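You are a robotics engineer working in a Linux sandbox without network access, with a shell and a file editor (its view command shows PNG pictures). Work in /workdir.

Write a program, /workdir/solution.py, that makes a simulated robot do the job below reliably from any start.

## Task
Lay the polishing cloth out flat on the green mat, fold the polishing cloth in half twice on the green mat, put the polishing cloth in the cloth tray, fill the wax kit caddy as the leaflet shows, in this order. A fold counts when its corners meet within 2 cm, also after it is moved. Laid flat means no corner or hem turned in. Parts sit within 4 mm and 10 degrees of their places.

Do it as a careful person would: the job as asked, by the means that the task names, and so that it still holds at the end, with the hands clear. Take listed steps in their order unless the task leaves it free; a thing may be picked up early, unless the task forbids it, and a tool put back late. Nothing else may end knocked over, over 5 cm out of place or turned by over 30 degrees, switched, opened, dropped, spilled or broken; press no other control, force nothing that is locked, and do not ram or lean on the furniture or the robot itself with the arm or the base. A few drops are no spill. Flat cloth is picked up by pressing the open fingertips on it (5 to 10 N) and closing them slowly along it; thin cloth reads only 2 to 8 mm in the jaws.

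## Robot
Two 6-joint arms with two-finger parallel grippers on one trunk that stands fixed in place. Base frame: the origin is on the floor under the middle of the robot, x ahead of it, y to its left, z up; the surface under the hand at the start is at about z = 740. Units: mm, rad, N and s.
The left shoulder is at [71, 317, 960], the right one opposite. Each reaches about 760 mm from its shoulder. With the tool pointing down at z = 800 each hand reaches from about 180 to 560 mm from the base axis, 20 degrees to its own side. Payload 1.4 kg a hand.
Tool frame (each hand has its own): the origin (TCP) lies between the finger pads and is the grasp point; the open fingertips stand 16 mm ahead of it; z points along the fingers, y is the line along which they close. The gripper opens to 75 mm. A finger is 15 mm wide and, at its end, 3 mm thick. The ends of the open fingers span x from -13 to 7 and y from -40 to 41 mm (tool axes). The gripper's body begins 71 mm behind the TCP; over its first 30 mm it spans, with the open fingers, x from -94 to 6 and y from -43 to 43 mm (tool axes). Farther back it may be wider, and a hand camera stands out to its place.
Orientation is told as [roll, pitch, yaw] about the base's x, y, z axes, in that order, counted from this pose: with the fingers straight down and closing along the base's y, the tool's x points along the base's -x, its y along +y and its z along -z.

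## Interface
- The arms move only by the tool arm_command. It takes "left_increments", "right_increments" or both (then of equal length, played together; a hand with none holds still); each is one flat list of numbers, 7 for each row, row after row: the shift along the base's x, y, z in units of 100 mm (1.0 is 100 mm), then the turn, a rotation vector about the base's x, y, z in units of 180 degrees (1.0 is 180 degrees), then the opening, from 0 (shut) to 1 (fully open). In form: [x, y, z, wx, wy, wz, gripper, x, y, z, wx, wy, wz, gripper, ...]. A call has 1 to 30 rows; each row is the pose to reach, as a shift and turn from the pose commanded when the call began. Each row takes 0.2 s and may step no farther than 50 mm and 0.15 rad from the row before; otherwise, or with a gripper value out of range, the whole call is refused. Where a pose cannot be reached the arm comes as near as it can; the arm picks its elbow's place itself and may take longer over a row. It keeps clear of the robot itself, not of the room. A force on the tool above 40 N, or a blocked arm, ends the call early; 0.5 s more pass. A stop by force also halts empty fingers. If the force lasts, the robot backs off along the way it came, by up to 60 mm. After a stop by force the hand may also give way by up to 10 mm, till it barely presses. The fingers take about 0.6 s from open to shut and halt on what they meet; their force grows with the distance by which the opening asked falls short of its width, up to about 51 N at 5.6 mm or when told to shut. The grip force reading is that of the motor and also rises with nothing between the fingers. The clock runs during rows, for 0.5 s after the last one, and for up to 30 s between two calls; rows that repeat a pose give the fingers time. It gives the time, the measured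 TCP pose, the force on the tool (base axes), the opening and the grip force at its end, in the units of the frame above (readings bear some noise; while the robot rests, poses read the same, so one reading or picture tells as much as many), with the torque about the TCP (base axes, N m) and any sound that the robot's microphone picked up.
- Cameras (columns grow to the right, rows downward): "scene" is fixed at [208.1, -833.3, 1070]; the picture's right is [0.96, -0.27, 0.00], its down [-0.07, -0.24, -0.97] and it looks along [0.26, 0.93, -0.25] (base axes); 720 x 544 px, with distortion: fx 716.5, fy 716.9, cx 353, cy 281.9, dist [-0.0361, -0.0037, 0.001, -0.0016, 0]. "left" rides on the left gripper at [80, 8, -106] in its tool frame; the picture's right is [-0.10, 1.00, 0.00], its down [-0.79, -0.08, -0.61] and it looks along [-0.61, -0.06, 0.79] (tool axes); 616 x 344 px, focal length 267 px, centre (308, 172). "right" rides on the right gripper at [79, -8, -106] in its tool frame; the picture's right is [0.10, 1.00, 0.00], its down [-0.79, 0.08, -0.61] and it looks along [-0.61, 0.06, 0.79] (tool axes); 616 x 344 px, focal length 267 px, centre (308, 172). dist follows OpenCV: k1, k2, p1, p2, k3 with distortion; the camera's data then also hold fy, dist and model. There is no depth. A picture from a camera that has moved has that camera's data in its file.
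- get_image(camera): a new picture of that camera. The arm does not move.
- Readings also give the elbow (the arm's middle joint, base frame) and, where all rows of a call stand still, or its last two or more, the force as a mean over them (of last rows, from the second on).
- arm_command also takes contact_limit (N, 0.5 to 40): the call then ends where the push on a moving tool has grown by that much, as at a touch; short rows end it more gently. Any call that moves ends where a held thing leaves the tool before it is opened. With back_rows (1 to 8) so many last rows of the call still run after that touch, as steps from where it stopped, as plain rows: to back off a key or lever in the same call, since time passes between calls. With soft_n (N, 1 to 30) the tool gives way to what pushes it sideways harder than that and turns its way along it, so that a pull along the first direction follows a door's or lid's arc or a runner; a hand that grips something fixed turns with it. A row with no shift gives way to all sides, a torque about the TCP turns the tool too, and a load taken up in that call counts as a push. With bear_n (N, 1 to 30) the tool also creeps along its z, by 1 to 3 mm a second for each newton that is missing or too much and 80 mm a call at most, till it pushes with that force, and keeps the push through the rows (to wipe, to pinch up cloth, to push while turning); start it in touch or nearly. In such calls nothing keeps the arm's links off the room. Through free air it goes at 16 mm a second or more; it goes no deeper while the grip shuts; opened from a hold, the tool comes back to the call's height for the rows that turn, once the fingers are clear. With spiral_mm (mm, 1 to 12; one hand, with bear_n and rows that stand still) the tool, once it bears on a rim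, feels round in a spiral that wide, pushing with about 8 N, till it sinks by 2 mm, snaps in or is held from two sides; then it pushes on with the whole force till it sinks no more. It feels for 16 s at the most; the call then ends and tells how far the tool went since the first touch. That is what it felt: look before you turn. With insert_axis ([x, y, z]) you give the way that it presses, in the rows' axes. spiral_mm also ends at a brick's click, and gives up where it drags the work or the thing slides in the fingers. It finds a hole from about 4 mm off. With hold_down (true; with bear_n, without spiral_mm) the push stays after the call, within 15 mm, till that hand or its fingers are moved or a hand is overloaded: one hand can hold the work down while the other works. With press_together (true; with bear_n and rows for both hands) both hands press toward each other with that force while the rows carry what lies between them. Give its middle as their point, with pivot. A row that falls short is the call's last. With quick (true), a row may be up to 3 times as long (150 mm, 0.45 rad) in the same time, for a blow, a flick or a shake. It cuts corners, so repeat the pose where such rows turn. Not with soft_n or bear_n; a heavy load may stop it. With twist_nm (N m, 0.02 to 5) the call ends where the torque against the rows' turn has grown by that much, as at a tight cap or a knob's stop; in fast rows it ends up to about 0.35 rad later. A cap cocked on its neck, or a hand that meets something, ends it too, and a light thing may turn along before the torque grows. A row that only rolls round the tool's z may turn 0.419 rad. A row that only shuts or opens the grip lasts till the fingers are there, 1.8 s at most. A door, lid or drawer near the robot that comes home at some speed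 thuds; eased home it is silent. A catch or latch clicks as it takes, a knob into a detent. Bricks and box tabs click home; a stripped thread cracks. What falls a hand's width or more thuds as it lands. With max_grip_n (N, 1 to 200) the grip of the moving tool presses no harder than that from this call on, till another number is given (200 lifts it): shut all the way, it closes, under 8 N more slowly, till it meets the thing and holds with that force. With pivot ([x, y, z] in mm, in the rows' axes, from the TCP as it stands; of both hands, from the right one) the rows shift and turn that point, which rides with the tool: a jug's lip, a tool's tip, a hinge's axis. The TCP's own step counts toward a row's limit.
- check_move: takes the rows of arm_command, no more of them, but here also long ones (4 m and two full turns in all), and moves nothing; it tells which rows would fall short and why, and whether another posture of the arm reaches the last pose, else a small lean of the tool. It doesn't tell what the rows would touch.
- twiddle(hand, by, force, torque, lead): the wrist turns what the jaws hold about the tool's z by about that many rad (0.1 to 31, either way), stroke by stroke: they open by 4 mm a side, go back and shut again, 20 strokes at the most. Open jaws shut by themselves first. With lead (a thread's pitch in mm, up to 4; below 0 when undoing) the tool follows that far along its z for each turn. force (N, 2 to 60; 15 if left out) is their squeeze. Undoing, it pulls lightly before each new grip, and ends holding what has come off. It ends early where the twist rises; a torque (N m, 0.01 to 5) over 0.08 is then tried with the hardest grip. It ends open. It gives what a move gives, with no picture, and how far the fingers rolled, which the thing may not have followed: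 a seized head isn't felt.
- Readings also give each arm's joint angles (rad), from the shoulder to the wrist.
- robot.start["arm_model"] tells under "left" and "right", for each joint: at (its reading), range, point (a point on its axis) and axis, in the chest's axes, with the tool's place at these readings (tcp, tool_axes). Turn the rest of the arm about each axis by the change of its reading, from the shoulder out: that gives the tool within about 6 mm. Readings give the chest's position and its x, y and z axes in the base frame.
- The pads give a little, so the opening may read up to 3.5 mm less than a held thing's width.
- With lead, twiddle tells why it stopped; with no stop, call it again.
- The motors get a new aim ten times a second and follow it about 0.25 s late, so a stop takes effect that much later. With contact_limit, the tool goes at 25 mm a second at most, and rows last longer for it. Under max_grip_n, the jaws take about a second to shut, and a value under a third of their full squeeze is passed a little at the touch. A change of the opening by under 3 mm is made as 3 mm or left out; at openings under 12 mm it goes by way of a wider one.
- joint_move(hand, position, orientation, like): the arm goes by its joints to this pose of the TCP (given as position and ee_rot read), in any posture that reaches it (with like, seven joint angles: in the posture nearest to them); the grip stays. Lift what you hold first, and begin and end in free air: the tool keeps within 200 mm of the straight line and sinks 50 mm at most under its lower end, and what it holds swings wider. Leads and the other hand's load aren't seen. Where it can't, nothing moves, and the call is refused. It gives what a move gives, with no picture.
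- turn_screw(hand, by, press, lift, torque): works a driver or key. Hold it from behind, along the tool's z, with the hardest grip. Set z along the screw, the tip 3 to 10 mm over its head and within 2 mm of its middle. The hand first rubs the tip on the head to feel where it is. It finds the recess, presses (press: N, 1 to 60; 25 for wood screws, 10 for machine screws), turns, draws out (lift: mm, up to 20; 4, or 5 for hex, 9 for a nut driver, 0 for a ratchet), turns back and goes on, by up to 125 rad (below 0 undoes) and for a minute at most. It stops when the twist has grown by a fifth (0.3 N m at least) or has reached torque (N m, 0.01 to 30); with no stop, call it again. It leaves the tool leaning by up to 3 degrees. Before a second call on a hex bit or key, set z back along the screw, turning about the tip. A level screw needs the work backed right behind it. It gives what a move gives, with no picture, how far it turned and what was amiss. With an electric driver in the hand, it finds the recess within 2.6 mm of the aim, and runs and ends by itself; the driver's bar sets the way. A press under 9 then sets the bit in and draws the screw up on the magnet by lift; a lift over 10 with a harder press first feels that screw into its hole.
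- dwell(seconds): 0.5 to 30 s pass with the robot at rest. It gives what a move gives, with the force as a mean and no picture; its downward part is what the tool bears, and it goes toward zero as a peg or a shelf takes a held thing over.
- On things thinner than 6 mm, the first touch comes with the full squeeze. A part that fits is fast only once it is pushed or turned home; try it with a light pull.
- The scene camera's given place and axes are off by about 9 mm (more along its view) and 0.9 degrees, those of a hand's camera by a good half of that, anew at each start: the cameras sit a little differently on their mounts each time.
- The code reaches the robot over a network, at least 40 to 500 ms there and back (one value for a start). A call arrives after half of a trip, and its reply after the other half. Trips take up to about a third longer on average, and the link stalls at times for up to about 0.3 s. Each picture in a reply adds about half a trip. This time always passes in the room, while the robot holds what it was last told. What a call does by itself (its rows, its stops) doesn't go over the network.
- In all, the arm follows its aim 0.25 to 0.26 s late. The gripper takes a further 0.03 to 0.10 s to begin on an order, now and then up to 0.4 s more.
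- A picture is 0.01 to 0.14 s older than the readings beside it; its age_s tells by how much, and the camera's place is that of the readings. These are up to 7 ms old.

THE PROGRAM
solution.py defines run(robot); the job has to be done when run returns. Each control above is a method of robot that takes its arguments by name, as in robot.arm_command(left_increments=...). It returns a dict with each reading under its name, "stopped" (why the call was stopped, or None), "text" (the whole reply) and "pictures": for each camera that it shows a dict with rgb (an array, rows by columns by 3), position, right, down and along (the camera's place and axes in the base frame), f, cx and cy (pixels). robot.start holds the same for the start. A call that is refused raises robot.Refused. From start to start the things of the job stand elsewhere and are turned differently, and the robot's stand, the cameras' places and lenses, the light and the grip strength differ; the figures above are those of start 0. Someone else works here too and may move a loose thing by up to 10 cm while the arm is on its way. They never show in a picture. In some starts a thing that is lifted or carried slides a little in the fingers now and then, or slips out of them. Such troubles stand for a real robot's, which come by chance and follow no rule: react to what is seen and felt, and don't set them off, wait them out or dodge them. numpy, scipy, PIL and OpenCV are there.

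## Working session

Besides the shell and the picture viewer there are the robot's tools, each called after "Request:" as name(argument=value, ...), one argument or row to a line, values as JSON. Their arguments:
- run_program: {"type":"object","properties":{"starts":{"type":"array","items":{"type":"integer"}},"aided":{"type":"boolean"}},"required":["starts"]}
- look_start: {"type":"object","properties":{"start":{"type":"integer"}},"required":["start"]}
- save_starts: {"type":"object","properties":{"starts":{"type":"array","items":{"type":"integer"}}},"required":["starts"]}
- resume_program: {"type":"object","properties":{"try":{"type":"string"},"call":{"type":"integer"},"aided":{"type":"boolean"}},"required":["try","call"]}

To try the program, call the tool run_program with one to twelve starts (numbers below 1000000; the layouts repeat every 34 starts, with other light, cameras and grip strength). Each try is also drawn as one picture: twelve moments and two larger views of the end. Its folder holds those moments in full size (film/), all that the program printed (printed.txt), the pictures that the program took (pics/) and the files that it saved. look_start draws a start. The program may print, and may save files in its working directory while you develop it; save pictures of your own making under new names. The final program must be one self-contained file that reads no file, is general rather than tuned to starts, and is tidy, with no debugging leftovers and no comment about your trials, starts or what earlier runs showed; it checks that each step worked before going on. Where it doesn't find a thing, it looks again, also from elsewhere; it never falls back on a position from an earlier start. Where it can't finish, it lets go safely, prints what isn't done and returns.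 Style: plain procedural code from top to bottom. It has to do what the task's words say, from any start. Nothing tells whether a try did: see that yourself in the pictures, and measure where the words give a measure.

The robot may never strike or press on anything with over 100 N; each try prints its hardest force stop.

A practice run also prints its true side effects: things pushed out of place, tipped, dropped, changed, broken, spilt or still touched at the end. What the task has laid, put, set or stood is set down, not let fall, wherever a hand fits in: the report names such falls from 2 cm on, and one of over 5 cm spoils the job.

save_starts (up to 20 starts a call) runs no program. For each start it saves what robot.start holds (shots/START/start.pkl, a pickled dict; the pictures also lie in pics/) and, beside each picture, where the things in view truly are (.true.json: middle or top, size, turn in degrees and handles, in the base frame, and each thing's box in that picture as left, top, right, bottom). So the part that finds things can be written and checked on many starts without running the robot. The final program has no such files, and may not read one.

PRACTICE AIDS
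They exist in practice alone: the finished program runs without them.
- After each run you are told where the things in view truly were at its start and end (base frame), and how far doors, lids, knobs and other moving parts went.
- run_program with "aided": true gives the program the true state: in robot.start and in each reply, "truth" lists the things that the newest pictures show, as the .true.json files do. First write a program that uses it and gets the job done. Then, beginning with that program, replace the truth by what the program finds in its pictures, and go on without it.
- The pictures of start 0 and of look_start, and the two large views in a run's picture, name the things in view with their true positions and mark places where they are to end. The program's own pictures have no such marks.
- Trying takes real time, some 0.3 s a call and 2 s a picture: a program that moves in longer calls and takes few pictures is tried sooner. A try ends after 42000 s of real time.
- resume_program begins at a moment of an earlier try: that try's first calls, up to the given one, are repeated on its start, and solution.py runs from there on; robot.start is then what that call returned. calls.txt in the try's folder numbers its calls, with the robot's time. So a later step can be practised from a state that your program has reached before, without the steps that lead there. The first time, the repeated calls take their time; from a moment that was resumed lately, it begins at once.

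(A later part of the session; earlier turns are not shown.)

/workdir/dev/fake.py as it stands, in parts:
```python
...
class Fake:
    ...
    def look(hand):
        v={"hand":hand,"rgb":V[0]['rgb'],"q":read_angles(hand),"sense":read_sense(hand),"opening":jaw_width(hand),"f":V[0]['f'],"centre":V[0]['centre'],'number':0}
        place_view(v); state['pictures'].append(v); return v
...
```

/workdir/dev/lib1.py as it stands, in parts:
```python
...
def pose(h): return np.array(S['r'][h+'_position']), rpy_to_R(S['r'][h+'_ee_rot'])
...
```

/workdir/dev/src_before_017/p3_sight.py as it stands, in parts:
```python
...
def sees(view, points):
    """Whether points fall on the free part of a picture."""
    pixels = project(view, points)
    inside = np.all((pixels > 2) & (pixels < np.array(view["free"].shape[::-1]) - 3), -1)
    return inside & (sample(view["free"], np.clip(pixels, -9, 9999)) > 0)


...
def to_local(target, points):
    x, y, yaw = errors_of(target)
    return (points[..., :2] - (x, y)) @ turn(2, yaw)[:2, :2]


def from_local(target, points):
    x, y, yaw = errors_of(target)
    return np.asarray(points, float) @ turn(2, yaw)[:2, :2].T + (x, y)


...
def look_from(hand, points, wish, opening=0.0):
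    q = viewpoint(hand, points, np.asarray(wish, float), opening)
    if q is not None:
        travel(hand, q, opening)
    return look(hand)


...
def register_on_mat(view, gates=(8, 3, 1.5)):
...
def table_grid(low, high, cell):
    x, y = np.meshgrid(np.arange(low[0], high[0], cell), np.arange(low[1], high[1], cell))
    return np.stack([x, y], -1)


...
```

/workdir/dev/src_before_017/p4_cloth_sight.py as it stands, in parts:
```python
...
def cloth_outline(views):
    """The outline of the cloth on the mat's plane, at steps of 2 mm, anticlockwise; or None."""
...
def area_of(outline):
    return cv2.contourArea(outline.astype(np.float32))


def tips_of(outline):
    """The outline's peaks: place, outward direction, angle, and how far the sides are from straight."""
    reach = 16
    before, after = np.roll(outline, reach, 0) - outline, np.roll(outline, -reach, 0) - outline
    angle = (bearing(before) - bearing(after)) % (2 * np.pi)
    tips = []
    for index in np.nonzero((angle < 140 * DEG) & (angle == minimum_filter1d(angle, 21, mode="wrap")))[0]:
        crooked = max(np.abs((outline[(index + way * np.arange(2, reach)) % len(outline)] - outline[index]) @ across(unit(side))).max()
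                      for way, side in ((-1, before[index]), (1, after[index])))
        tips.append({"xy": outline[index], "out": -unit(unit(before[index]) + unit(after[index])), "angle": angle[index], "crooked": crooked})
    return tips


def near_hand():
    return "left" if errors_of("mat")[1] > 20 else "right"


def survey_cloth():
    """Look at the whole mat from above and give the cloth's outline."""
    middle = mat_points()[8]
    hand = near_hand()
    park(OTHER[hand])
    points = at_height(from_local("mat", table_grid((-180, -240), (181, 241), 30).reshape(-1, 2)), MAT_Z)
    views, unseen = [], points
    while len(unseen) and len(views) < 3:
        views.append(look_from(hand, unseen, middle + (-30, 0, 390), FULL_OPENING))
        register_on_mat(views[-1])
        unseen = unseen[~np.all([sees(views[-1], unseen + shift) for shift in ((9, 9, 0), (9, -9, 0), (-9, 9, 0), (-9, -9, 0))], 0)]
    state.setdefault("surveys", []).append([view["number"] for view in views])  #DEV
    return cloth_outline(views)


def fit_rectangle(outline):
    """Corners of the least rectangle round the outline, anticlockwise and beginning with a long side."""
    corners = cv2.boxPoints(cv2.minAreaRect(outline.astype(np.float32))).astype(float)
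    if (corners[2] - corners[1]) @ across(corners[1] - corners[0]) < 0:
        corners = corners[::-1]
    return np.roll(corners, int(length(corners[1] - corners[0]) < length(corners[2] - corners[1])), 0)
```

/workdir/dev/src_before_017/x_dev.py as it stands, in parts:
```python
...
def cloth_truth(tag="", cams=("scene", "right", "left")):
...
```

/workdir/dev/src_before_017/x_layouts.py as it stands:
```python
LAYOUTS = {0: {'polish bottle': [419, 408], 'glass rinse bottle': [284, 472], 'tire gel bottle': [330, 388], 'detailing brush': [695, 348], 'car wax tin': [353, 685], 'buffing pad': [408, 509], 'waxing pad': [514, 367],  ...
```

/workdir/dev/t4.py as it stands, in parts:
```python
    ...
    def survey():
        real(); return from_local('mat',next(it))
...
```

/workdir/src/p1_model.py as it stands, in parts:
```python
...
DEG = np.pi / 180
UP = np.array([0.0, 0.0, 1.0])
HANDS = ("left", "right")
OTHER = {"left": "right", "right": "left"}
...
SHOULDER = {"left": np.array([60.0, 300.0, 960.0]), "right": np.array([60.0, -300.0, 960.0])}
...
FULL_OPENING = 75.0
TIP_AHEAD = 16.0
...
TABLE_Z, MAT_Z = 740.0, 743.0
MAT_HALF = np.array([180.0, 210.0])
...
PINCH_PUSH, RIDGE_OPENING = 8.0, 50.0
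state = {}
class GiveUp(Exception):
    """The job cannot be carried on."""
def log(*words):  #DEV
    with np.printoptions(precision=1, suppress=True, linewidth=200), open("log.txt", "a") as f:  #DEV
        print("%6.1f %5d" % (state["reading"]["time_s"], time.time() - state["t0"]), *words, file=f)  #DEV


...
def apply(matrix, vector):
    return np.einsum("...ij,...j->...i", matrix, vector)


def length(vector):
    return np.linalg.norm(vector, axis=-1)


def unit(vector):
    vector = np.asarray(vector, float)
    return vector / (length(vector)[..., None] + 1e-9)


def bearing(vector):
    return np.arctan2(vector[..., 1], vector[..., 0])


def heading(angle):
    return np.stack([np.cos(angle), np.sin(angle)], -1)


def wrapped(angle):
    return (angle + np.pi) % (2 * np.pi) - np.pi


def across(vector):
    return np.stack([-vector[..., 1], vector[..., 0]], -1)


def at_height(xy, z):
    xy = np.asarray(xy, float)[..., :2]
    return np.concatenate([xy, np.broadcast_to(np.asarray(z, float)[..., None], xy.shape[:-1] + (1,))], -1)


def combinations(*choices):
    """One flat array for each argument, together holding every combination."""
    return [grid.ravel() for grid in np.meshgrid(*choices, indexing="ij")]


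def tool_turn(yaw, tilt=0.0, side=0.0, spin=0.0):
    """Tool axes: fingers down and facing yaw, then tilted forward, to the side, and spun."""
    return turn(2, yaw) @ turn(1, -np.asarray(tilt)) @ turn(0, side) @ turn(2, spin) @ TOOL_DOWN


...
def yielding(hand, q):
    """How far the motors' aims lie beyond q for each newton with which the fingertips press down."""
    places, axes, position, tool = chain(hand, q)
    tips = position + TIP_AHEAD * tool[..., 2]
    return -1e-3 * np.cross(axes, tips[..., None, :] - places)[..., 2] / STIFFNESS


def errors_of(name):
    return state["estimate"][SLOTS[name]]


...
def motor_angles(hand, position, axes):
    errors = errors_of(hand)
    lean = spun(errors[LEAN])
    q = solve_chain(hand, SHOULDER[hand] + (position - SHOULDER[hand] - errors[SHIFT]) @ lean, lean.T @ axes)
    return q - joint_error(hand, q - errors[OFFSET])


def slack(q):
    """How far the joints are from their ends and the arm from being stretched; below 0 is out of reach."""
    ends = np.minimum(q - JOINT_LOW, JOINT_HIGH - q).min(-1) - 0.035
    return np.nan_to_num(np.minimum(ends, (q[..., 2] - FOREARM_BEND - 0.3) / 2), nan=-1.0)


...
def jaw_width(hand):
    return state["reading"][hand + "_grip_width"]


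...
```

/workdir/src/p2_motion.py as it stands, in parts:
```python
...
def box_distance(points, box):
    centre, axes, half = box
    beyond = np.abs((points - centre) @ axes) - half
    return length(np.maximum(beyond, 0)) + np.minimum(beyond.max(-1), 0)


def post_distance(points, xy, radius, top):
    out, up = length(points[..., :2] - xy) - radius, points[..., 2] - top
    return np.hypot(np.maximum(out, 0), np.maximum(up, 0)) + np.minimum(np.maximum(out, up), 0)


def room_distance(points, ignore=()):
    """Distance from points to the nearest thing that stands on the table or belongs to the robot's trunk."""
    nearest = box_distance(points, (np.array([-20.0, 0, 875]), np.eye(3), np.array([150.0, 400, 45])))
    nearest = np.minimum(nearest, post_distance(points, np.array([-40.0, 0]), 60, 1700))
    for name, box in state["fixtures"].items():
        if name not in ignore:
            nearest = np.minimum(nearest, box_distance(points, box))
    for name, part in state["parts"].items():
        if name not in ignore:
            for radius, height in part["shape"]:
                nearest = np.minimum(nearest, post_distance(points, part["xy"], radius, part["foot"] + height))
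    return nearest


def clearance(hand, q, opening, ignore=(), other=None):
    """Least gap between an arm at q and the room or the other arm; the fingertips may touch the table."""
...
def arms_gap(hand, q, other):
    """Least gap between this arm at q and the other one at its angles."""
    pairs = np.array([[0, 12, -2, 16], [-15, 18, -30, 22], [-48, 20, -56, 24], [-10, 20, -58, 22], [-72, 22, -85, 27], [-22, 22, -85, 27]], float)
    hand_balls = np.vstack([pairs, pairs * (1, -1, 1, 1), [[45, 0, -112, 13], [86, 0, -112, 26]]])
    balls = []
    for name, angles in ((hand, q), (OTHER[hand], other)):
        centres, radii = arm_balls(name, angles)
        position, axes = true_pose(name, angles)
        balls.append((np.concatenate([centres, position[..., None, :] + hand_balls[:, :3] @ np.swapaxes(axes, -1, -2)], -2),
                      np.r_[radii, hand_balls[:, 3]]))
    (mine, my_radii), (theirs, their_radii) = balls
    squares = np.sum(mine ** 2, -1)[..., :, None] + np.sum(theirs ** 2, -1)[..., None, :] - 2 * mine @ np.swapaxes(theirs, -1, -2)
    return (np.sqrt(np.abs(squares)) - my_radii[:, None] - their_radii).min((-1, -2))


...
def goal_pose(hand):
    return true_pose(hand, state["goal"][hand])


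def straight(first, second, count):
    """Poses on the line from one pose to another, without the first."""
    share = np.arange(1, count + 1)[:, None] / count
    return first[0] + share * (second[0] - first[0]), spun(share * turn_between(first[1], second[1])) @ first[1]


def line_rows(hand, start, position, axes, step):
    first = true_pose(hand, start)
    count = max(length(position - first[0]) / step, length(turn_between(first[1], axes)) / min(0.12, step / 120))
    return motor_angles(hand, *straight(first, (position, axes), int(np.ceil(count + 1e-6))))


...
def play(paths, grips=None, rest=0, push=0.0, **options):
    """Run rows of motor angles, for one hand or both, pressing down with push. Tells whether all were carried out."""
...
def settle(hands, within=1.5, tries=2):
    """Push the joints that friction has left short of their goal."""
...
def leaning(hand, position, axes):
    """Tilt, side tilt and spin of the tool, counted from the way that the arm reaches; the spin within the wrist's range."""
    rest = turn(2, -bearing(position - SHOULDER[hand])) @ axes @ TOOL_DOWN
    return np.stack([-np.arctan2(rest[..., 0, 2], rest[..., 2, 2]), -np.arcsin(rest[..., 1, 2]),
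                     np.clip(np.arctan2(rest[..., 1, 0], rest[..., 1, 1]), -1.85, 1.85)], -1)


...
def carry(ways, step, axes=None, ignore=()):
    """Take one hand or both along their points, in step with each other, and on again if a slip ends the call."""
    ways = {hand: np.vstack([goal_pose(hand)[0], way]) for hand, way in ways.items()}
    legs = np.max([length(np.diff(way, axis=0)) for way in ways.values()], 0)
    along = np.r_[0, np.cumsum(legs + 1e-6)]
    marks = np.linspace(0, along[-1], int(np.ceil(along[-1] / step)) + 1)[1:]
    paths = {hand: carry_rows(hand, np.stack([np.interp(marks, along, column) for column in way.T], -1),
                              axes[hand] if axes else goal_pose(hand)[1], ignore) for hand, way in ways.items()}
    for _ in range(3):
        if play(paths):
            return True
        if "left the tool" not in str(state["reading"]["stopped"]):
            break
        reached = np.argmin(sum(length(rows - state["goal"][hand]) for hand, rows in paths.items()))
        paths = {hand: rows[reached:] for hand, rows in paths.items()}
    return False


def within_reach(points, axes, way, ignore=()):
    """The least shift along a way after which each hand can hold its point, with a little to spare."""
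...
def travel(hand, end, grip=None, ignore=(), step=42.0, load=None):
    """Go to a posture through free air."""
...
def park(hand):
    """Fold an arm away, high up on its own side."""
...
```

```bash
cd /workdir/dev; cat load.py; python3 - <<'E'
exec(open('/workdir/src/x_layouts.py').read())
import numpy as np
for k,v in LAYOUTS.items():
    m=np.array(v['cloth tray'])+(0,355)
    ps=[np.array(p)-m for n,p in v.items() if n not in('cloth tray','caddy yaw','wax kit caddy')]
    d=[np.hypot(max(abs(p[0])-180,0),max(abs(p[1])-210,0)) for p in ps]
    i=np.argsort(d)[:2]
    print(k,m,[ps[j].tolist() for j in i], 'caddy',(np.array(v['wax kit caddy'])-m).tolist(),v['caddy yaw'])
E
grep -h "TRUTH survey" ../runs/017_start0/log.txt | cut -c1-200
```

```text
import sys,os,pickle,glob,time; sys.path.insert(0,'/workdir'); os.chdir('/tmp')
import solution as S
from solution import *
np.set_printoptions(precision=1,suppress=True,linewidth=200)
def load(path):
    d=pickle.load(open(path if path.startswith('/') else '/workdir/runs/'+path+'/views.pkl','rb'))
    state.clear(); state.update(d); state['pictures']=d['views']; state['t0']=time.time()
    for v in d['views']: v['soft']=cv2.GaussianBlur(v['rgb'].astype(np.float32),(0,0),0.8)+4
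    return d['views']
def show(ims,cols,name='m',scale=1):
    ims=[np.ascontiguousarray(i if i.ndim==3 else np.dstack([i]*3)).astype(np.uint8) for i in ims]
    H=max(i.shape[0] for i in ims); W=max(i.shape[1] for i in ims)
    ims=[np.pad(i,((0,H-i.shape[0]),(0,W-i.shape[1]),(0,0))) for i in ims]
    ims+=[ims[0]*0]*(-len(ims)%cols)
    im=np.vstack([np.hstack(ims[k:k+cols]) for k in range(0,len(ims),cols)])
    if scale!=1: im=cv2.resize(im,None,fx=scale,fy=scale,interpolation=cv2.INTER_AREA if scale<1 else cv2.INTER_CUBIC)
    cv2.imwrite(f'/workdir/view/{name}.png',im[:,:,::-1])
def label(im,text):
    im=np.ascontiguousarray(im.astype(np.uint8)); cv2.putText(im,str(text),(3,14),0,0.5,(0,0,0),3); cv2.putText(im,str(text),(3,14),0,0.5,(255,255,0),1); return im
def ortho(vs,cell=1.0,half=(230,280),z=MAT_Z+2):
    vs=vs if isinstance(vs,list) else [vs]
    m=errors_of('mat')
    x,y=np.meshgrid(np.arange(half[0],-half[0],-cell),np.arange(half[1],-half[1],-cell),indexing='ij')
    P=at_height(np.stack([x+m[0],y+m[1]],-1),z)
    im=np.zeros(x.shape+(3,),np.uint8)
    for v in vs[::-1]:
        ok=sees(v,P); im[ok]=sample(v['rgb'],np.clip(project(v,P),-9,9999))[ok]
    def pix(xy): 
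        xy=np.asarray(xy)[...,:2]; return np.stack([(half[1]-(xy[...,1]-m[1]))/cell,(half[0]-(xy[...,0]-m[0]))/cell],-1).round().astype(np.int32)
    return im,pix
def tp(p): return tuple(int(a) for a in p)
def mat_offset(run):
    import json,re
    s=int(run.split('start')[1].split('/')[0])%34
    T={0:(440,100),1:(490,-200),2:(340,150),3:(440,150),4:(390,-100),5:(390,100),6:(340,0),7:(440,150),8:(490,-100),9:(440,0),10:(440,50),11:(390,100),12:(440,-150),13:(390,150),14:(490,-100),15:(340,100),16:(340,100),17:(440,0),18:(390,0),19:(440,100),20:(490,-100),21:(490,-100),22:(440,250),23:(390,0),24:(440,150),25:(440,150),26:(440,-50),27:(490,0),28:(440,-150),29:(490,-100),30:(490,-100),31:(390,0),32:(390,-100),33:(390,-100)}
    c=np.array(T[s],float)
    return lambda xy: from_local('mat',np.asarray(xy,float)[...,:2]-c)
0 [440 100] [[74, 267], [-110, 288]] caddy [167, 444] 47.0
1 [ 490 -200] [[-79, 277], [232, 275]] caddy [102, 377] -96.0
2 [340 150] [[40, 256], [-100, 260]] caddy [175, 412] -155.0
3 [440 150] [[84, 253], [171, 262]] caddy [103, 449] 85.0
4 [ 390 -100] [[89, 245], [227, 218]] caddy [144, 418] 103.0
5 [390 100] [[-21, 261], [-114, 288]] caddy [100, 391] -90.0
6 [340   0] [[-115, 275], [236, 262]] caddy [107, 417] 81.0
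7 [440 150] [[-121, 275], [249, 259]] caddy [88, 375] -98.0
8 [ 490 -100] [[136, 259], [237, 134]] caddy [93, 439] 77.0
9 [440   0] [[199, 75], [149, 256]] caddy [160, 385] 9.0
10 [440  50] [[163, 264], [-6, 281]] caddy [193, 416] -18.0
11 [390 100] [[234, 211], [-135, 265]] caddy [174, 442] 125.0
12 [ 440 -150] [[-156, 264], [-47, 281]] caddy [102, 355] -92.0
13 [390 150] [[33, 263], [-38, 269]] caddy [129, 453] 67.0
14 [ 490 -100] [[-40, 262], [30, 265]] caddy [95, 418] -170.0
15 [340 100] [[-25, 233], [262, 231]] caddy [149, 412] -5.0
16 [340 100] [[230, 197], [-34, 272]] caddy [96, 349] -92.0
17 [440   0] [[-59, 245], [273, 261]] caddy [105, 350] -94.0
18 [390   0] [[123, 236], [218, 237]] caddy [152, 401] -18.0
19 [440 100] [[218, 244], [148, 262]] caddy [143, 492] -121.0
20 [ 490 -100] [[-145, 277], [-13, 295]] caddy [101, 358] -88.0
21 [ 490 -100] [[-152, 253], [244, 287]] caddy [90, 355] -90.0
22 [440 250] [[234, 150], [-45, 287]] caddy [83, 350] -84.0
23 [390   0] [[-71, 265], [208, 276]] caddy [70, 353] -80.0
24 [440 150] [[-85, 244], [36, 248]] caddy [100, 479] -91.0
25 [440 150] [[-46, 253], [-123, 280]] caddy [103, 360] -88.0
26 [440 -50] [[225, 220], [17, 261]] caddy [204, 374] 171.0
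27 [490   0] [[128, 254], [-62, 270]] caddy [175, 468] -125.0
28 [ 440 -150] [[46, 239], [-44, 316]] caddy [101, 403] -87.0
29 [ 490 -100] [[97, 249], [229, 205]] caddy [156, 449] 66.0
30 [ 490 -100] [[-149, 258], [-67, 272]] caddy [67, 351] -84.0
31 [390   0] [[-105, 272], [216, 290]] caddy [88, 347] -85.0
32 [ 390 -100] [[141, 242], [238, 245]] caddy [199, 388] -167.0
33 [ 390 -100] [[-92, 287], [-10, 304]] caddy [110, 366] -88.0
  40.2   107 TRUTH survey [[-48, 62, 1], [31, 17, 7], [-127, -74, 1], [-74, 71, 9]] open 0.24 top 83.0 sides [ 91. 182. 155.  29.] diag [157. 118.]
  84.4   448 TRUTH survey [[48, -173, 1], [-102, -41, 1], [-71, 210, 1], [-30, -70, 1]] open 0.39 top 34.0 sides [200. 253. 283. 129.] diag [401.  78.]
 134.6   787 TRUTH survey [[-82, 197, 1], [7, -88, 1], [-83, -217, 1], [-11, -35, 1]] open 0.41 top 42.0 sides [299. 157. 196. 243.] diag [414.  56.]
 184.3  1101 TRUTH survey [[-105, -241, 21], [-51, -75, 3], [-112, 201, 11], [26, -95, 1]] open 0.34 top 31.0 sides [175. 283. 327. 197.] diag [442.  80.]
 227.8  1352 TRUTH survey [[147, -220, 1], [-92, 32, 1], [114, 214, 20], [-80, -59, 8]] open 0.52 top 28.0 sides [347. 276. 335. 278.] diag [436.  92.]
 272.5  1604 TRUTH survey [[-83, -121, 1], [202, -146, 19], [183, 112, 7], [-18, 104, 1]] open 0.7 top 35.0 sides [287. 259. 201. 234.] diag [354. 334.]
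 317.0  1843 TRUTH survey [[185, 157, 1], [210, -142, -2], [-78, -140, 1], [-110, 128, 1]] open 0.88 top 19.0 sides [300. 288. 270. 296.] diag [397. 419.]
 360.7  2154 TRUTH survey [[-64, 148, 1], [-46, -204, 12], [244, -162, -2], [224, 148, 15]] open 0.95 top 21.0 sides [353. 293. 311. 288.] diag [437. 444.]
 403.3  2378 TRUTH survey [[-117, 167, 1], [-125, -186, 1], [150, -187, 1], [153, 167, 11]] open 0.97 top 19.0 sides [353. 275. 354. 270.] diag [443. 449.]
 443.7  2617 TRUTH survey [[32, 181, 1], [57, -175, 1], [18, -187, 4], [35, 163, 14]] open 0.52 top 17.0 sides [357.  41. 351.  22.] diag [368. 339.]
 466.4  2717 TRUTH survey [[32, 181, 1], [57, -175, 1], [20, -188, 4], [36, 163, 14]] open 0.52 top 18.0 sides [357.  39. 352.  23.] diag [369. 339.]
 491.0  2813 TRUTH survey [[32, 181, 1], [57, -175, 1], [21, -188, 4], [40, 161, 14]] open 0.52 top 18.0 sides [357.  38. 350.  25.] diag [369. 337.]
```

```bash
cd /workdir/dev; cat g2.py | head -60; cat v4.py; cat v9.py
```

```text
from load import *
names=['hand','wrist','wk','knuckle','elbow','f1','f2','f3','upper']+['tip','fin','rootB','rootF','bodyB','bodyF']*2+['stick','cam']
def balls(name,angles):
    pairs = np.array([[0, 12, -2, 16], [-15, 18, -30, 22], [-48, 20, -56, 24], [-10, 20, -58, 22], [-72, 22, -85, 27], [-22, 22, -85, 27]], float)
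    hb = np.vstack([pairs, pairs * (1, -1, 1, 1), [[45, 0, -112, 13], [86, 0, -112, 26]]])
    c,r=arm_balls(name,angles); p,a=true_pose(name,angles)
    return np.vstack([c,p+hb[:,:3]@a.T]),np.r_[r,hb[:,3]]
for p in sorted(glob.glob('/workdir/runs/01[67]_start*')):
    load(p+'/views.pkl'); state['estimate']=np.zeros_like(state['estimate']); last=-99
    for aims,r,o in state['calls']:
        state['reading']=r
        q={h:read_angles(h) for h in HANDS}
        if 'meet the other' in r['text']:
            if r['time_s']-last>8:
                (a,ra),(b,rb)=balls('left',q['left']),balls('right',q['right'])
                g=length(a[:,None]-b)-ra[:,None]-rb; o=np.argsort(g.ravel())[:4]
                print(p[-11:],r['time_s'],[(names[i//len(b)],names[i%len(b)],int(g.ravel()[i])) for i in o],'w',r['left_grip_width'],r['right_grip_width'],(q['left']/DEG).round(),(q['right']/DEG).round())
            last=r['time_s']
        if "meet the robot" in r['text']:
            for h in HANDS:
                if any(k.startswith(h) and 'reach' in k for k in r):
                    a,ra=balls(h,q[h]); o=np.argsort(a[:,0]-ra)[:4]
                    print('BODY',p[-11:],r['time_s'],h,(q[h]/DEG).round(),[(names[i],a[i].round().tolist()) for i in o])
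from load import *
run=sys.argv[1]; starts=sys.argv[2].split(','); cell=float(sys.argv[3]) if len(sys.argv)>3 else 2.2
ims=[]; n=max(len(pickle.load(open(f'/workdir/runs/{run}_start{s}/views.pkl','rb'))['surveys']) for s in starts)
lo,hi=(int(sys.argv[4]),int(sys.argv[5])) if len(sys.argv)>5 else (0,n)
for s in starts:
    p=f'{run}_start{s}'; V=load(p); conv=mat_offset(p)
    row=[]
    for k,nums in list(enumerate(state['surveys']))[lo:hi]:
        vs=[V[i-1] for i in nums]; im,pix=ortho(vs,cell,(200,250))
        o=cloth_outline(vs)
        if o is not None:
            for t in tips_of(o): cv2.line(im,tp(pix(t['xy'])),tp(pix(t['xy']+12*t['out'])),(255,255,255),1)
        for n_,tag,t in state.get('truths',[]):
            if n_==nums[-1]:
                for j,c in enumerate(conv(t['own_corners'])): cv2.circle(im,tp(pix(c)),3,[(255,0,255),(0,255,255),(255,255,255),(0,0,255)][j],-1)
        row.append(label(im,f'{s}.{k}'))
    ims+=row+[im*0]*(hi-lo-len(row))
show(ims,hi-lo)
# python3 v9.py RUN starts kind tags : crops round the fingertips for each pinch of a kind
from load import *
import re,ast
run=sys.argv[1]; kind=sys.argv[3]; tags=sys.argv[4].split(',')
ims=[]
for s in sys.argv[2].split(','):
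    V=load(f'{run}_start{s}'); lines=open(f'/workdir/runs/{run}_start{s}/log.txt').read().splitlines()
    last=0
    for l in lines:
        m=re.search(r'picture (\d+)',l)
        if m: last=int(m.group(1))
        if 'PINCHED' in l:
            for hand,w,k,yaw,tilt in ast.literal_eval(l[l.index('['):]):
                if k!=kind: continue
                for tag in tags:
                    c=[v for v in V if v.get('tag')==tag and v['hand']==hand and (last-4<v['number']<=last if tag in('pinch','lifted') else last<v['number']<=last+4)]
                    im=c[-1]['rgb'][40:250,188:428].copy() if c else np.zeros((210,240,3))
                    ims.append(label(im,f'{s}/{last} {hand[0]} w{w} t{tilt}' if tag==tags[0] else tag))
show(ims,int(sys.argv[5]) if len(sys.argv)>5 else 8,'m',float(sys.argv[6]) if len(sys.argv)>6 else 0.9)
```

```bash
cd /workdir/dev; python3 v4.py 017 0,1,2,3,4,9 2.2 1 9
```

```text
(no output)
```

View /workdir/view/m.png

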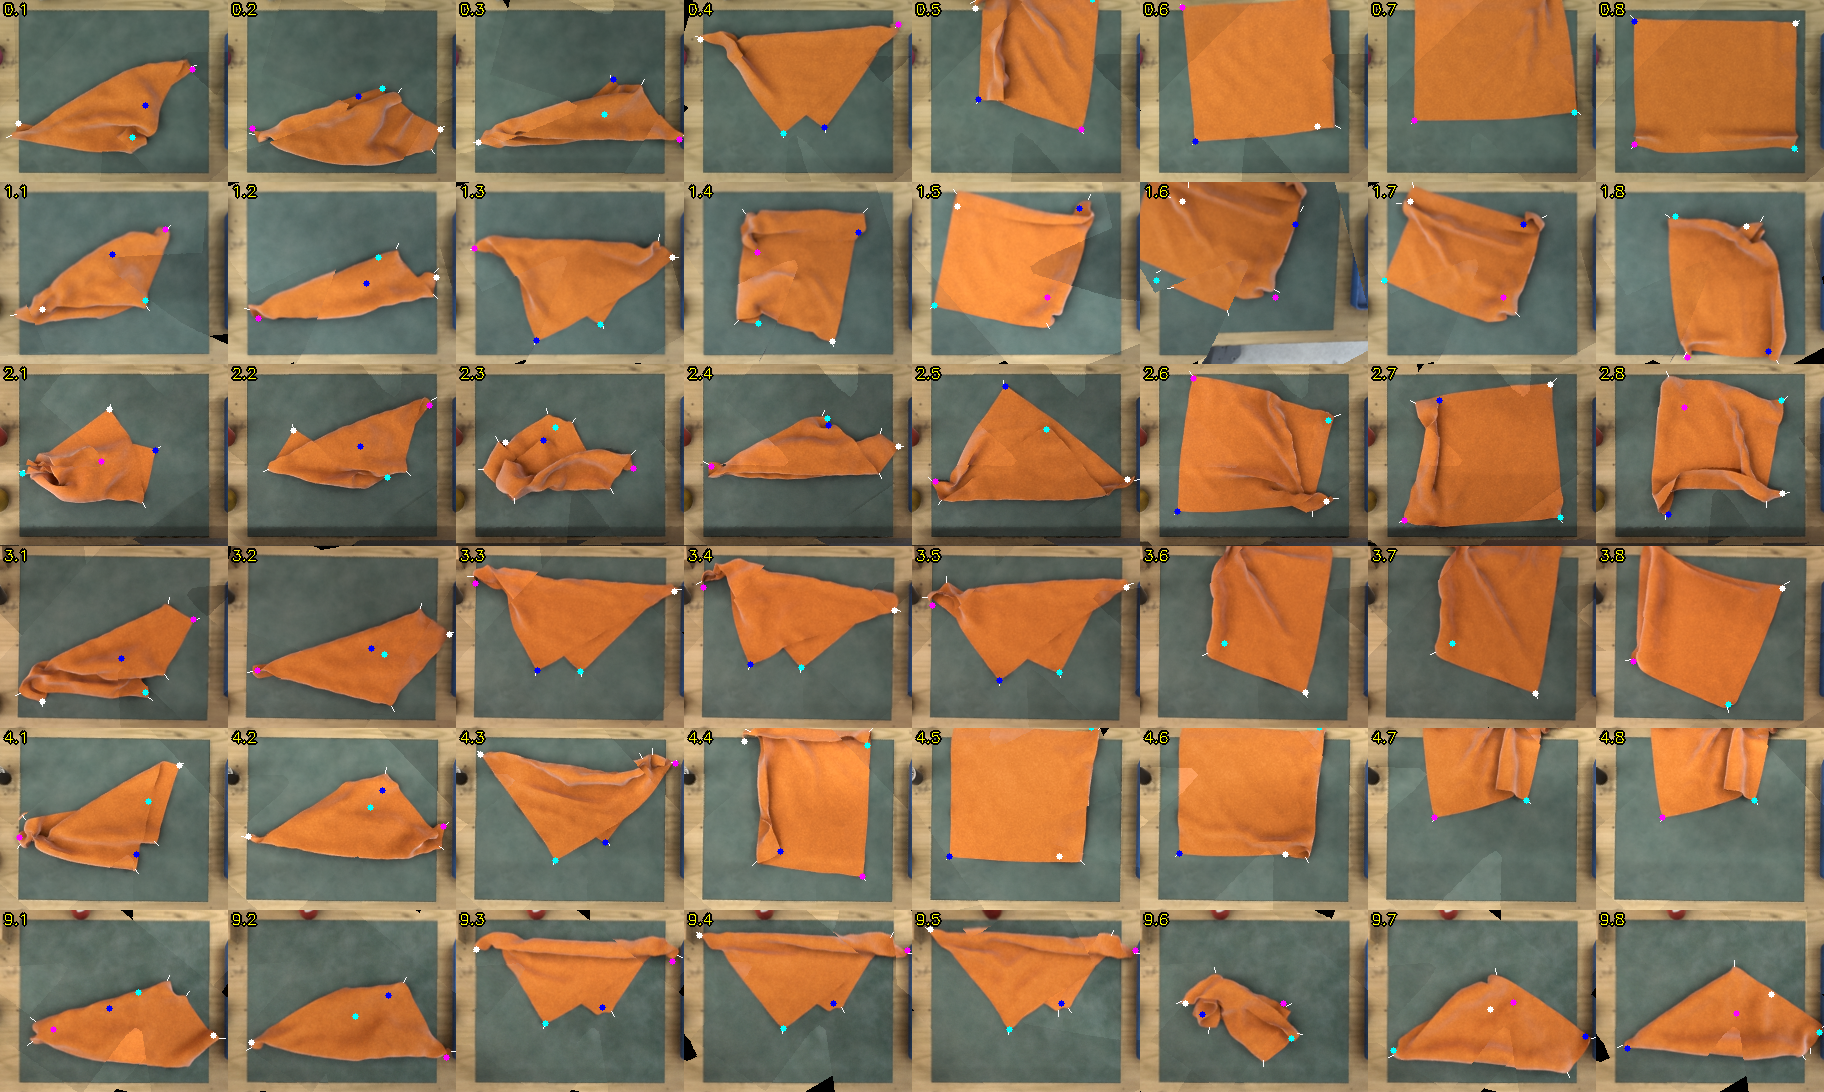

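```bash
cd /workdir; mkdir -p dev/old; cp src/p5_cloth.py dev/old/p5_v2.py; cp src/p6_fold.py dev/old/p6_v2.py
python3 - <<'E'
import re
p='/workdir/src/p2_motion.py'; s=open(p).read()
s=s.replace('''    nearest = np.minimum(nearest, post_distance(points, np.array([-40.0, 0]), 60, 1700))
''','''    nearest = np.minimum(nearest, box_distance(points, (np.array([0.0, 0, 840]), np.eye(3), np.array([170.0, 170, 80]))))
    nearest = np.minimum(nearest, post_distance(points, np.array([-40.0, 0]), 60, 1700))
''')
s=s.replace('''    """Least gap between this arm at q and the other one at its angles."""
    pairs = np.array([[0, 12, -2, 16], [-15, 18, -30, 22], [-48, 20, -56, 24], [-10, 20, -58, 22], [-72, 22, -85, 27], [-22, 22, -85, 27]], float)
    hand_balls = np.vstack([pairs, pairs * (1, -1, 1, 1), [[45, 0, -112, 13], [86, 0, -112, 26]]])
''','''    """Least gap between this arm at q and the other one at its angles, beyond what the robot keeps by itself."""
    pairs = np.array([[0, 12, -2, 22], [-15, 18, -30, 30], [-48, 20, -56, 34], [-10, 20, -58, 32], [-72, 22, -85, 38], [-22, 22, -85, 38]], float)
    hand_balls = np.vstack([pairs, pairs * (1, -1, 1, 1), [[45, 0, -112, 23], [86, 0, -112, 36]]])
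''')
s=s.replace('''                      np.r_[radii, hand_balls[:, 3]]))''','''                      np.r_[radii + (15, 19, 19, 22, 33, 22, 22, 22, 25), hand_balls[:, 3]]))''')
# carry: note the arm gap
s=s.replace('''    for _ in range(3):
        if play(paths):
            return True
''','''    if len(paths) == 2:  #DEV
        log("GAP", int(arms_gap("left", paths["left"], paths["right"]).min()))  #DEV
    for _ in range(3):
        if play(paths):
            return True
''')
open(p,'w').write(s)

p='/workdir/src/p4_cloth_sight.py'; s=open(p).read()
s=s.replace('''        tips.append({"xy": outline[index], "out": -unit(unit(before[index]) + unit(after[index])), "angle": angle[index], "crooked": crooked})
''','''        sides = unit([before[index], after[index]])
        tips.append({"xy": outline[index], "sides": sides, "out": -unit(sides.sum(0)), "angle": angle[index], "crooked": crooked})
''')
s=s.replace('''    """The outline's peaks: place, outward direction, angle, and how far the sides are from straight."""''','''    """The outline's peaks: place, sides, outward direction, angle, and how far the sides are from straight."""''')
a=s.index('def survey_cloth'); b=s.index('def fit_rectangle')
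s=s[:a]+'''def survey(hand, points, height):
    """Look down on points of the mat till all of them have been seen, and give the cloth's outline."""
    views, unseen = [], at_height(points, MAT_Z)
    while len(unseen) and len(views) < 3:
        views.append(look_from(hand, unseen, at_height(points.mean(0) - (30, 0), MAT_Z + height), FULL_OPENING))
        register_on_mat(views[-1])
        unseen = unseen[~np.all([sees(views[-1], unseen + shift) for shift in ((9, 9, 0), (9, -9, 0), (-9, 9, 0), (-9, -9, 0))], 0)]
    state.setdefault("surveys", []).append([view["number"] for view in views])  #DEV
    cloth_truth("survey", (hand, OTHER[hand], "scene"))  #DEV
    return cloth_outline(views)


def survey_cloth():
    park(OTHER[near_hand()])
    return survey(near_hand(), from_local("mat", table_grid((-180, -240), (181, 241), 30).reshape(-1, 2)), 390)


def tips_near(hand, spot):
    """The tips of the cloth that a hand's camera shows round a spot."""
    points = table_grid(spot - 120, spot + 121, 30).reshape(-1, 2)
    outline = survey(hand, points[length(points - spot) < 125], 300)
    tips = [] if outline is None else [tip for tip in tips_of(outline) if length(tip["xy"] - spot) < 100]
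    log("near", to_local("mat", spot), [(*to_local("mat", tip["xy"]).round().astype(int).tolist(), int(tip["angle"] / DEG), round(float(tip["crooked"]), 1)) for tip in tips])  #DEV
    return tips


'''+s[b:]
open(p,'w').write(s)
E
cat > src/p5_cloth.py <<'E'
# ---------------------------------------------------------------- pinching and laying the cloth

def pinch_options(hand, points, closing, changes, bite=0.0, later=None):
    """Ways to pinch the cloth with the jaws closing along a bearing or changed from it; the best first.

    With no bite both fingers gather a ridge round the point. With a bite the point is on a hem and the bearing
    leads off the cloth: one finger starts that far inside, and the other sweeps the hem up against it.
    later tells where the hand is to go with the cloth and by how much it is to turn it.
    """
    index, flip, tilt = combinations(np.arange(len(changes)), [0, np.pi], np.arange(-40, 43, 4) * DEG)
    change, point = changes[index], np.broadcast_to(points, (len(changes), 2))[index]
    way, yaw = heading(closing + change), closing + change + flip - np.pi / 2
    opening = bite + 14 if bite else RIDGE_OPENING
    axes = tool_turn(yaw, tilt, -state["sweep tilt"] * np.cos(flip) * bool(bite))
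    touch = apply(axes, np.c_[5.5 * np.clip(tilt * 20, -1, 1), 0 * tilt, 0 * tilt + TIP_AHEAD])
    middle = point - (bite - opening / 2) * way * bool(bite)
    places = at_height(middle, MAT_Z + 2.5) - touch
    q = np.array([motor_angles(hand, places + rise * UP, axes) for rise in (0, 45)])
    cost = 0.7 * np.abs(tilt) + np.abs(change) + 0.15 * np.abs(q[0, :, 5])
    if later is not None:
        cost += 1.5 * np.maximum(np.abs(wrapped(yaw + later[1] - bearing(later[0] - SHOULDER[hand][:2]))) - 1.75, 0)
    usable = np.nonzero((slack(q).min(0) > 0.01) & (slack(q[0] + PINCH_PUSH * yielding(hand, q[0])) > -0.02))[0]
    gap = np.zeros(0)
    if len(usable):
        gap = clearance(hand, q[:, usable], opening + 8, ("arm",)).min(0)
        if OTHER[hand] in state["holding"]:
            gap = np.minimum(gap, arms_gap(hand, q[:, usable], state["goal"][OTHER[hand]]).min(0))
    cost[usable] += np.maximum(25 - gap, 0) / 25
    return [{"cost": cost[k], "place": places[k], "axes": axes[k], "opening": opening, "yaw": yaw[k], "q": q[0, k], "change": change[k],
             "fingers": middle[k] + np.outer([-opening / 2, opening / 2], way[k])}
            for k in sorted(usable[gap > 6], key=lambda k: cost[k])]


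def leeway(degrees):
    return np.arange(-degrees, degrees + 1, 7.5) * DEG


def best_pair(options, count=40):
    """The best pinches for both hands that leave a gap between the arms, and their cost; or None."""
    left, right = (options[hand][:count] for hand in HANDS)
    if not left or not right:
        return None
    gap = arms_gap("left", np.array([plan["q"] for plan in left])[:, None], np.array([plan["q"] for plan in right]))
    cost = np.add.outer([plan["cost"] for plan in left], [plan["cost"] for plan in right]) + np.maximum(25 - gap, 0) / 25
    i, j = np.unravel_index(np.argmin(np.where(gap > 3, cost, np.inf)), cost.shape)
    return {"cost": cost[i, j], "plans": {"left": left[i], "right": right[j]}} if gap[i, j] > 3 else None


def pinch(plans, lift=25.0):
    """Press the open fingertips down and close them along the cloth. Tells whether every hand holds cloth."""
    for hand in sorted(plans, key=lambda name: name != near_hand()):
        plan = state["holding"][hand] = plans[hand]
        travel(hand, motor_angles(hand, plan["place"] + 45 * UP, plan["axes"]), plan["opening"])
    play({hand: line_rows(hand, state["goal"][hand], plan["place"] + 14 * UP, plan["axes"], 16) for hand, plan in plans.items()})
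    settle(plans, 2.0, 2)
    play({hand: motor_angles(hand, *straight(goal_pose(hand), (plan["place"], plan["axes"]), 2)) for hand, plan in plans.items()},
         rest=2, push=PINCH_PUSH * np.array([0, 0.2, 0.6, 1]))
    for hand in plans:  #DEV
        look(hand)["tag"] = "pinch"  #DEV
    for _ in range(3):
        count = int(max(jaw_width(hand) for hand in plans) / 4.2) + 1
        if play({hand: plan["q"] for hand, plan in plans.items()},
                {hand: np.linspace(jaw_width(hand), 0, count + 1)[1:] for hand in plans}, rest=2, push=PINCH_PUSH):
            break
    play({hand: motor_angles(hand, plan["place"] + np.outer([0, 0.4, 1], lift * UP), plan["axes"]) for hand, plan in plans.items()})
    for hand in plans:  #DEV
        look(hand)["tag"] = "lifted"  #DEV
    log("PINCHED", [(hand, jaw_width(hand), int(plan["change"] / DEG), int(plan["yaw"] / DEG), int(leaning(hand, plan["place"], plan["axes"])[0] / DEG)) for hand, plan in plans.items()])  #DEV
    return holds()


def holds():
    return all(jaw_width(hand) > 0.6 for hand in state["holding"])


def let_go(hands=HANDS, opening=40.0, ignore=()):
    """Open those of the hands that hold the cloth and draw them up."""
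    hands = [hand for hand in hands if hand in state["holding"]]
    if not hands:
        return
    if any(state["grip"][hand] < opening for hand in hands):
        play({}, {hand: opening * np.array([0.3, 0.6, 1]) for hand in hands})
    for hand in hands:  #DEV
        look(hand)["tag"] = "opened"  #DEV
    carry({hand: [goal_pose(hand)[0] + 75 * UP] for hand in hands}, 20, ignore=ignore)
    for hand in hands:
        del state["holding"][hand]


def mat_way(angle):
    return heading(errors_of("mat")[2] + angle)


def laying_stops(ends, axes, way, hang, drag, back=9.0):
    """The hands' points for laying a hanging cloth down along a way, and how far reach has shifted each.

    The lower hem touches down while gliding, so that it trails and does not roll under.
    """
    stops, shifts = [], []
    for behind, height in ((hang + drag, hang + 35), (hang + drag, hang + 10), (hang + drag / 2, hang - 13),
                           (hang / 2 + drag / 2, hang / 2 + 10), (drag / 2 + 10, 30), (back, 26), (0, 5)):
        points = {hand: at_height(end - behind * way, MAT_Z + TIP_AHEAD + height) for hand, end in ends.items()}
        shifts.append(within_reach(points, axes, way))
        stops.append({hand: point + shifts[-1] * at_height(way, 0) for hand, point in points.items()})
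    log("shifts", shifts)  #DEV
    return stops


def lift_and_lay(stops, axes):
    """Lift the pinched cloth till it hangs free and lay it down through the stops. Tells whether it is still held."""
    top = stops[0]
    rise = {hand: at_height(0.6 * goal_pose(hand)[0] + 0.4 * top[hand], 0.3 * goal_pose(hand)[0][2] + 0.7 * top[hand][2]) for hand in top}
    carry({hand: [rise[hand], top[hand]] for hand in top}, 30, axes)
    cloth_truth("hanging")  #DEV
    laid = carry({hand: [stop[hand] for stop in stops[1:]] for hand in top}, 22, axes)
    cloth_truth("held")  #DEV
    for hand in top:  #DEV
        look(hand)["tag"] = "held"  #DEV
    return laid and holds()


def smooth_out(way, pull):
    """Undo the ridges: press the shut fingers down and open them while they draw the cloth taut along a way."""
    hands, count = list(state["holding"]), 12
    poses = {hand: (at_height(goal_pose(hand)[0], MAT_Z + 2.5 - TIP_AHEAD * goal_pose(hand)[1][2, 2]), goal_pose(hand)[1]) for hand in hands}
    play({hand: motor_angles(hand, *pose) for hand, pose in poses.items()}, rest=2, push=state["smooth push"] * np.array([0.2, 0.6, 1]))
    for hand in hands:  #DEV
        look(hand)["tag"] = "pressed"  #DEV
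    play({hand: motor_angles(hand, *straight(pose, (pose[0] + at_height((RIDGE_OPENING / 2 + pull) * way, 0), pose[1]), count)) for hand, pose in poses.items()},
         {hand: np.minimum(np.linspace(8, 1.3 * RIDGE_OPENING, count), RIDGE_OPENING) for hand in hands}, rest=1, push=state["smooth push"])


# ---------------------------------------------------------------- spreading the cloth

def flaw(tip):
    """How unlike a true corner of the cloth a tip looks."""
    return max(0, tip["angle"] - 95 * DEG) / (12 * DEG) + max(0, 85 * DEG - tip["angle"]) / (30 * DEG) + min(tip["crooked"], 5) / 4


def tail_options(hand, tip, later, deeper=0.0):
    """Ridges that lead into a gathered tip of the cloth, each with how much of the cloth's spans it takes up."""
    inset = state["inset"] + deeper
    plans = pinch_options(hand, tip["xy"] - inset * tip["out"], bearing(tip["out"]) + np.pi / 2, leeway(90), later=later)
    return [dict(plan, lost={SHORT: inset + 8, DIAGONAL: inset}) for plan in plans]


def corner_options(hand, tip, toward, span, later, deeper=0.0):
    """Ridges along the long hem with both fingertips just inside a corner, whose side of this span leads toward a point."""
    first = np.argmax(tip["sides"] @ (toward - tip["xy"]))
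    hem, edge = tip["sides"][[first, 1 - first] if span == LONG else [1 - first, first]]
    inward = unit([edge - (edge @ hem) * hem, hem - (edge @ hem) * edge])
    closing, changes = bearing(inward[0]), leeway(90)
    depths = (state["flap"] + deeper, state["edge"] + deeper) + RIDGE_OPENING / 2 * np.abs(heading(closing + changes) @ inward.T)
    plans = pinch_options(hand, tip["xy"] + depths @ np.linalg.inv(inward).T, closing, changes, later=later)
    return [dict(plan, lost={LONG: np.max((plan["fingers"] - tip["xy"]) @ hem), SHORT: np.max((plan["fingers"] - tip["xy"]) @ edge)}) for plan in plans]


def take_tip(hand, spot, rank, options):
    """Look at a spot and pinch the best of the tips there, further inside after a miss. Tells whether that worked."""
    for deeper in (0.0, 5.0, 10.0):
        tips = tips_near(hand, spot)
        plans = options(min(tips, key=rank), deeper) if tips else None
        if not plans:
            return False
        if pinch({hand: plans[0]}):
            return True
        let_go([hand])
        if not holds():
            return False
    return False


def turning_to(line, left, right):
    return wrapped(bearing(line) - bearing(left - right))


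def lay_span(span, middle, way, hang, drag, back=9.0):
    """Stretch a span of the cloth between both hands and lay it along a way, the hands ending on both sides of a middle."""
    line = across(way) * np.sign(way @ mat_way(0))
    turning = turning_to(line, *(goal_pose(hand)[0] for hand in HANDS))
    ends, axes = {}, {}
    for hand, sign in zip(HANDS, (1, -1)):
        grip = state["holding"][hand]
        ends[hand] = middle + sign * (span / 2 + state["taut"] - grip["lost"][span]) * line
        grip["yaw"] += turning * (span != SHORT or LONG in grip["lost"])
        axes[hand] = tool_turn(grip["yaw"])
    log("LAY", span, "turning", int(turning / DEG), [to_local("mat", end) for end in ends.values()])  #DEV
    return lift_and_lay(laying_stops(ends, axes, way, hang, drag, back), axes)


def near_x(least):
    """The mat's x nearest to the robot at which a hand can still pinch."""
    return max(least, 265 - errors_of("mat")[0])


def lay_long_hem(sign):
    """Lay the cloth by the ends of a long hem: toward the robot (-1) or away from it (1)."""
    way, flap = sign * mat_way(0), state["flap"] + RIDGE_OPENING / 2
    return lay_span(LONG, final_middle() + (SHORT / 2 - flap) * way, way, SHORT - flap, 70)


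def final_middle():
    x, y, _ = errors_of("mat")
    return from_local("mat", (np.clip(400 - x, -15, 15), np.clip(-y / 10, -12, 12)))


def lay_flat(sign):
    """The last pass: lay the cloth by a long hem that leads the way, and smooth the pinches out."""
    way, flap = sign * mat_way(0), state["flap"] + RIDGE_OPENING / 2
    middle = final_middle() + (SHORT / 2 - flap - 12 + state["back"]) * way
    if lay_span(LONG, middle, way, SHORT - flap, 70, state["back"]):
        smooth_out(way, 25 - state["back"])


def draw_out(tip, hand, way, end):
    """Lift the cloth by the pinched tip and drag it across the mat, so that a corner trails behind."""
    grip = state["holding"][hand]
    grip["yaw"] += bearing(way) - bearing(tip["out"])
    axes = {hand: tool_turn(grip["yaw"])}
    return lift_and_lay(laying_stops({hand: end}, axes, way, 425, 45), axes)


def open_up(outline):
    """Find the corners of a crumpled cloth one after the other, and lay it down by a long hem.

    Dragged by any point the cloth trails a corner, and dragged by that the opposite one. Laid by these two
    it shows a third corner, and laid by the short hem from there the end of a long one.
    """
    near = near_hand()
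    far, side = OTHER[near], 1 if near == "left" else -1
    aside = side * errors_of("mat")[1]
    tail = from_local("mat", (near_x(-115), -side * np.interp(aside, (0, 150), (135, 165))))
    way = unit(from_local("mat", (110, side * 195)) - tail)
    end = tail + 425 * way
    found = {}

    def drawn_options(tip, deeper=0.0):
        found.update(tip)
        return tail_options(near, tip, (end, bearing(way) - bearing(tip["out"])), deeper)

    def farthest(tip):
        return 10 * flaw(tip) - length(tip["xy"] - end)

    park(far)
    for tip in sorted(tips_of(outline), key=lambda tip: 40 * flaw(tip) - length(tip["xy"] - outline.mean(0))):
        plans = drawn_options(tip)
        if plans:
            break
    else:
        return False
    log("ACT any", to_local("mat", tip["xy"]))  #DEV
    if not (pinch({near: plans[0]}) and draw_out(found, near, way, end)):
        return False
    let_go()
    log("ACT corner")  #DEV
    if not (take_tip(near, tail + 25 * way, farthest, drawn_options) and draw_out(found, near, way, end)):
        return False

    log("ACT diagonal")  #DEV
    way, peak = state["lay3"](side, aside)
    line = side * across(way)
    middle = peak + 230 * way - 42 * line
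    later = (middle - 200 * line, bearing(line) - bearing(end - tail))
    if not (take_tip(far, tail, farthest, lambda tip, deeper: tail_options(far, tip, later, deeper)) and lay_span(DIAGONAL, middle, way, 225, 70)):
        return False
    let_go([far])

    log("ACT short")  #DEV
    kept = goal_pose(near)[0][:2]
    later = (from_local("mat", (0, -side * 170)), wrapped(bearing(mat_way(side * np.pi / 2)) - bearing(kept - peak)) + side * np.pi / 2)
    if not take_tip(far, peak, lambda tip: 15 * flaw(tip) + length(tip["xy"] - kept) + 0.3 * length(tip["xy"] - peak),
                    lambda tip, deeper: corner_options(far, tip, kept, SHORT, later, deeper)):
        return False
    return turn_to_long_hem()


def turn_to_long_hem():
    """Lay the cloth by the short hem that both hands hold, change the near hand over to a long hem and lay it by that."""
    near = near_hand()
    side = 1 if near == "left" else -1
    way, corner = state["lay4"](side, side * errors_of("mat")[1])
    if not lay_span(SHORT, corner + (LONG - 12) * way + side * SHORT / 2 * across(way), way, LONG - 12, 60):
        return False
    let_go([near])
    log("ACT long")  #DEV
    kept = goal_pose(OTHER[near])[0][:2]
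    later = (from_local("mat", (0, side * 170)), wrapped(bearing(mat_way(side * np.pi / 2)) - bearing(-way)))
    if not take_tip(near, corner, lambda tip: 25 * flaw(tip) + length(tip["xy"] - corner),
                    lambda tip, deeper: corner_options(near, tip, kept, LONG, later, deeper)):
        return False
    return lay_flat(-1) if state["direct"] else lay_long_hem(1)


def hem_doubt(outline, first, second, span):
    """How unlike an uncovered hem of this length the outline between two tips looks."""
    line = second["xy"] - first["xy"]
    outward = across(unit(line)) * np.sign((first["xy"] - outline.mean(0)) @ across(line))
    along = (outline - first["xy"]) @ unit(line)
    bulge = ((outline - first["xy"]) @ outward)[(along > 50) & (along < length(line) - 50)].max(initial=0)
    return flaw(first) + flaw(second) + max(0, bulge - 10) / 5 + max(0, length(line) - span - 8) / 6 + max(0, span - length(line) - 6) / 9


def plan_hem(outline, first, second, span):
    """Pinches for both hands at the ends of a hem, and to which side of the hands the hem is left when it lies across; or None."""
    pairs = []
    for tips in (dict(zip(HANDS, (first, second))), dict(zip(HANDS, (second, first)))):
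        line = unit(tips["left"]["xy"] - tips["right"]["xy"])
        if line[1] > -0.5:
            turning = turning_to(mat_way(np.pi / 2), line, 0)
            pair = best_pair({hand: corner_options(hand, tips[hand], tips[OTHER[hand]]["xy"], span, (from_local("mat", (0, sign * 160)), turning))
                              for hand, sign in zip(HANDS, (1, -1))})
            if pair:
                pairs.append(dict(pair, cost=pair["cost"] + 0.4 * abs(turning), leads=np.sign((outline.mean(0) - first["xy"]) @ across(line))))
    return min(pairs, key=lambda pair: pair["cost"], default=None)


def lies_flat(outline):
    corners = fit_rectangle(outline)
    sides = length(corners[1:3] - corners[:2])
    missing = length(outline - corners[:, None]).min(1)
    log("rectangle", to_local("mat", corners).round().tolist(), "sides", sides, "missing", missing, "area %.3f" % (area_of(outline) / (LONG * SHORT)))  #DEV
    return (np.all(np.abs(sides - (LONG, SHORT)) < 11) and missing.max() < 13 and area_of(outline) > 0.95 * LONG * SHORT
            and np.all(np.abs(to_local("mat", corners)) < MAT_HALF + 5) and abs((corners[1] - corners[0]) @ mat_way(0)) < 90)


def spread_cloth():
    """Work the cloth open until it lies flat on the mat. Gives its outline."""
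    smoothed = state["direct"]
    for _ in range(state["rounds"]):
        outline = survey_cloth()
        if lies_flat(outline):
            return outline
        tips = tips_of(outline)
        log("tips", [(*to_local("mat", tip["xy"]).round().astype(int).tolist(), int(tip["angle"] / DEG), round(float(tip["crooked"]), 1)) for tip in tips])  #DEV
        hems = [(hem_doubt(outline, a, b, LONG), a, b) for a, b in itertools.combinations(tips, 2)]
        options = []
        for doubt, a, b in sorted(hems, key=lambda hem: hem[0])[:4]:
            pair = plan_hem(outline, a, b, LONG) if doubt < 7 and area_of(outline) > 0.6 * LONG * SHORT else None
            if pair:
                options.append((doubt + pair["cost"] + 2 * (pair["leads"] > 0), doubt, pair))
        if options:
            _, doubt, pair = min(options, key=lambda option: option[0])
            smoothed = doubt < 2.5 and not smoothed
            log("ACT hem", "final" if smoothed else "flip", pair["leads"], [(round(float(option[0]), 1), round(float(option[1]), 1)) for option in options])  #DEV
            if pinch(pair["plans"]):
                lay_flat(pair["leads"]) if smoothed else lay_long_hem(1)
        else:
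            open_up(outline)
            smoothed = state["direct"]
        let_go()
    raise GiveUp("the cloth would not lie flat")
E
sed -i 's/^CLOTH_HALF = .*/SHORT, LONG, DIAGONAL = 300.0, 360.0, 469.0/' src/p1_model.py
grep -n "CLOTH_HALF\|on_mat(" src/*.py | grep -v x_resume | cut -c1-150
```

```text
src/p3_sight.py:253:def register_on_mat(view, gates=(8, 3, 1.5)):
src/p3_sight.py:325:            fitted += register_on_mat(view, (8, 3, 1.5) if fitted > 1 else (50, 25, 10, 4, 1.5))
src/p4_cloth_sight.py:56:        register_on_mat(views[-1])
src/p6_fold.py:23:        inside = middle + sign * (CLOTH_HALF[1] - 28) * across(ahead)
src/p6_fold.py:25:        ends[hand] = from_local("mat", (crease + 22, sign * (CLOTH_HALF[1] - 26) - np.clip(errors_of("mat")[1] / 8, -20, 20)))
src/p6_fold.py:31:    stops, shifts = laying_stops(ends, axes, -mat_way(0), CLOTH_HALF[0] - 25, 115)
src/p6_fold.py:75:                                 axes, -mat_way(np.pi / 2), CLOTH_HALF[1] - 10, 80)
```

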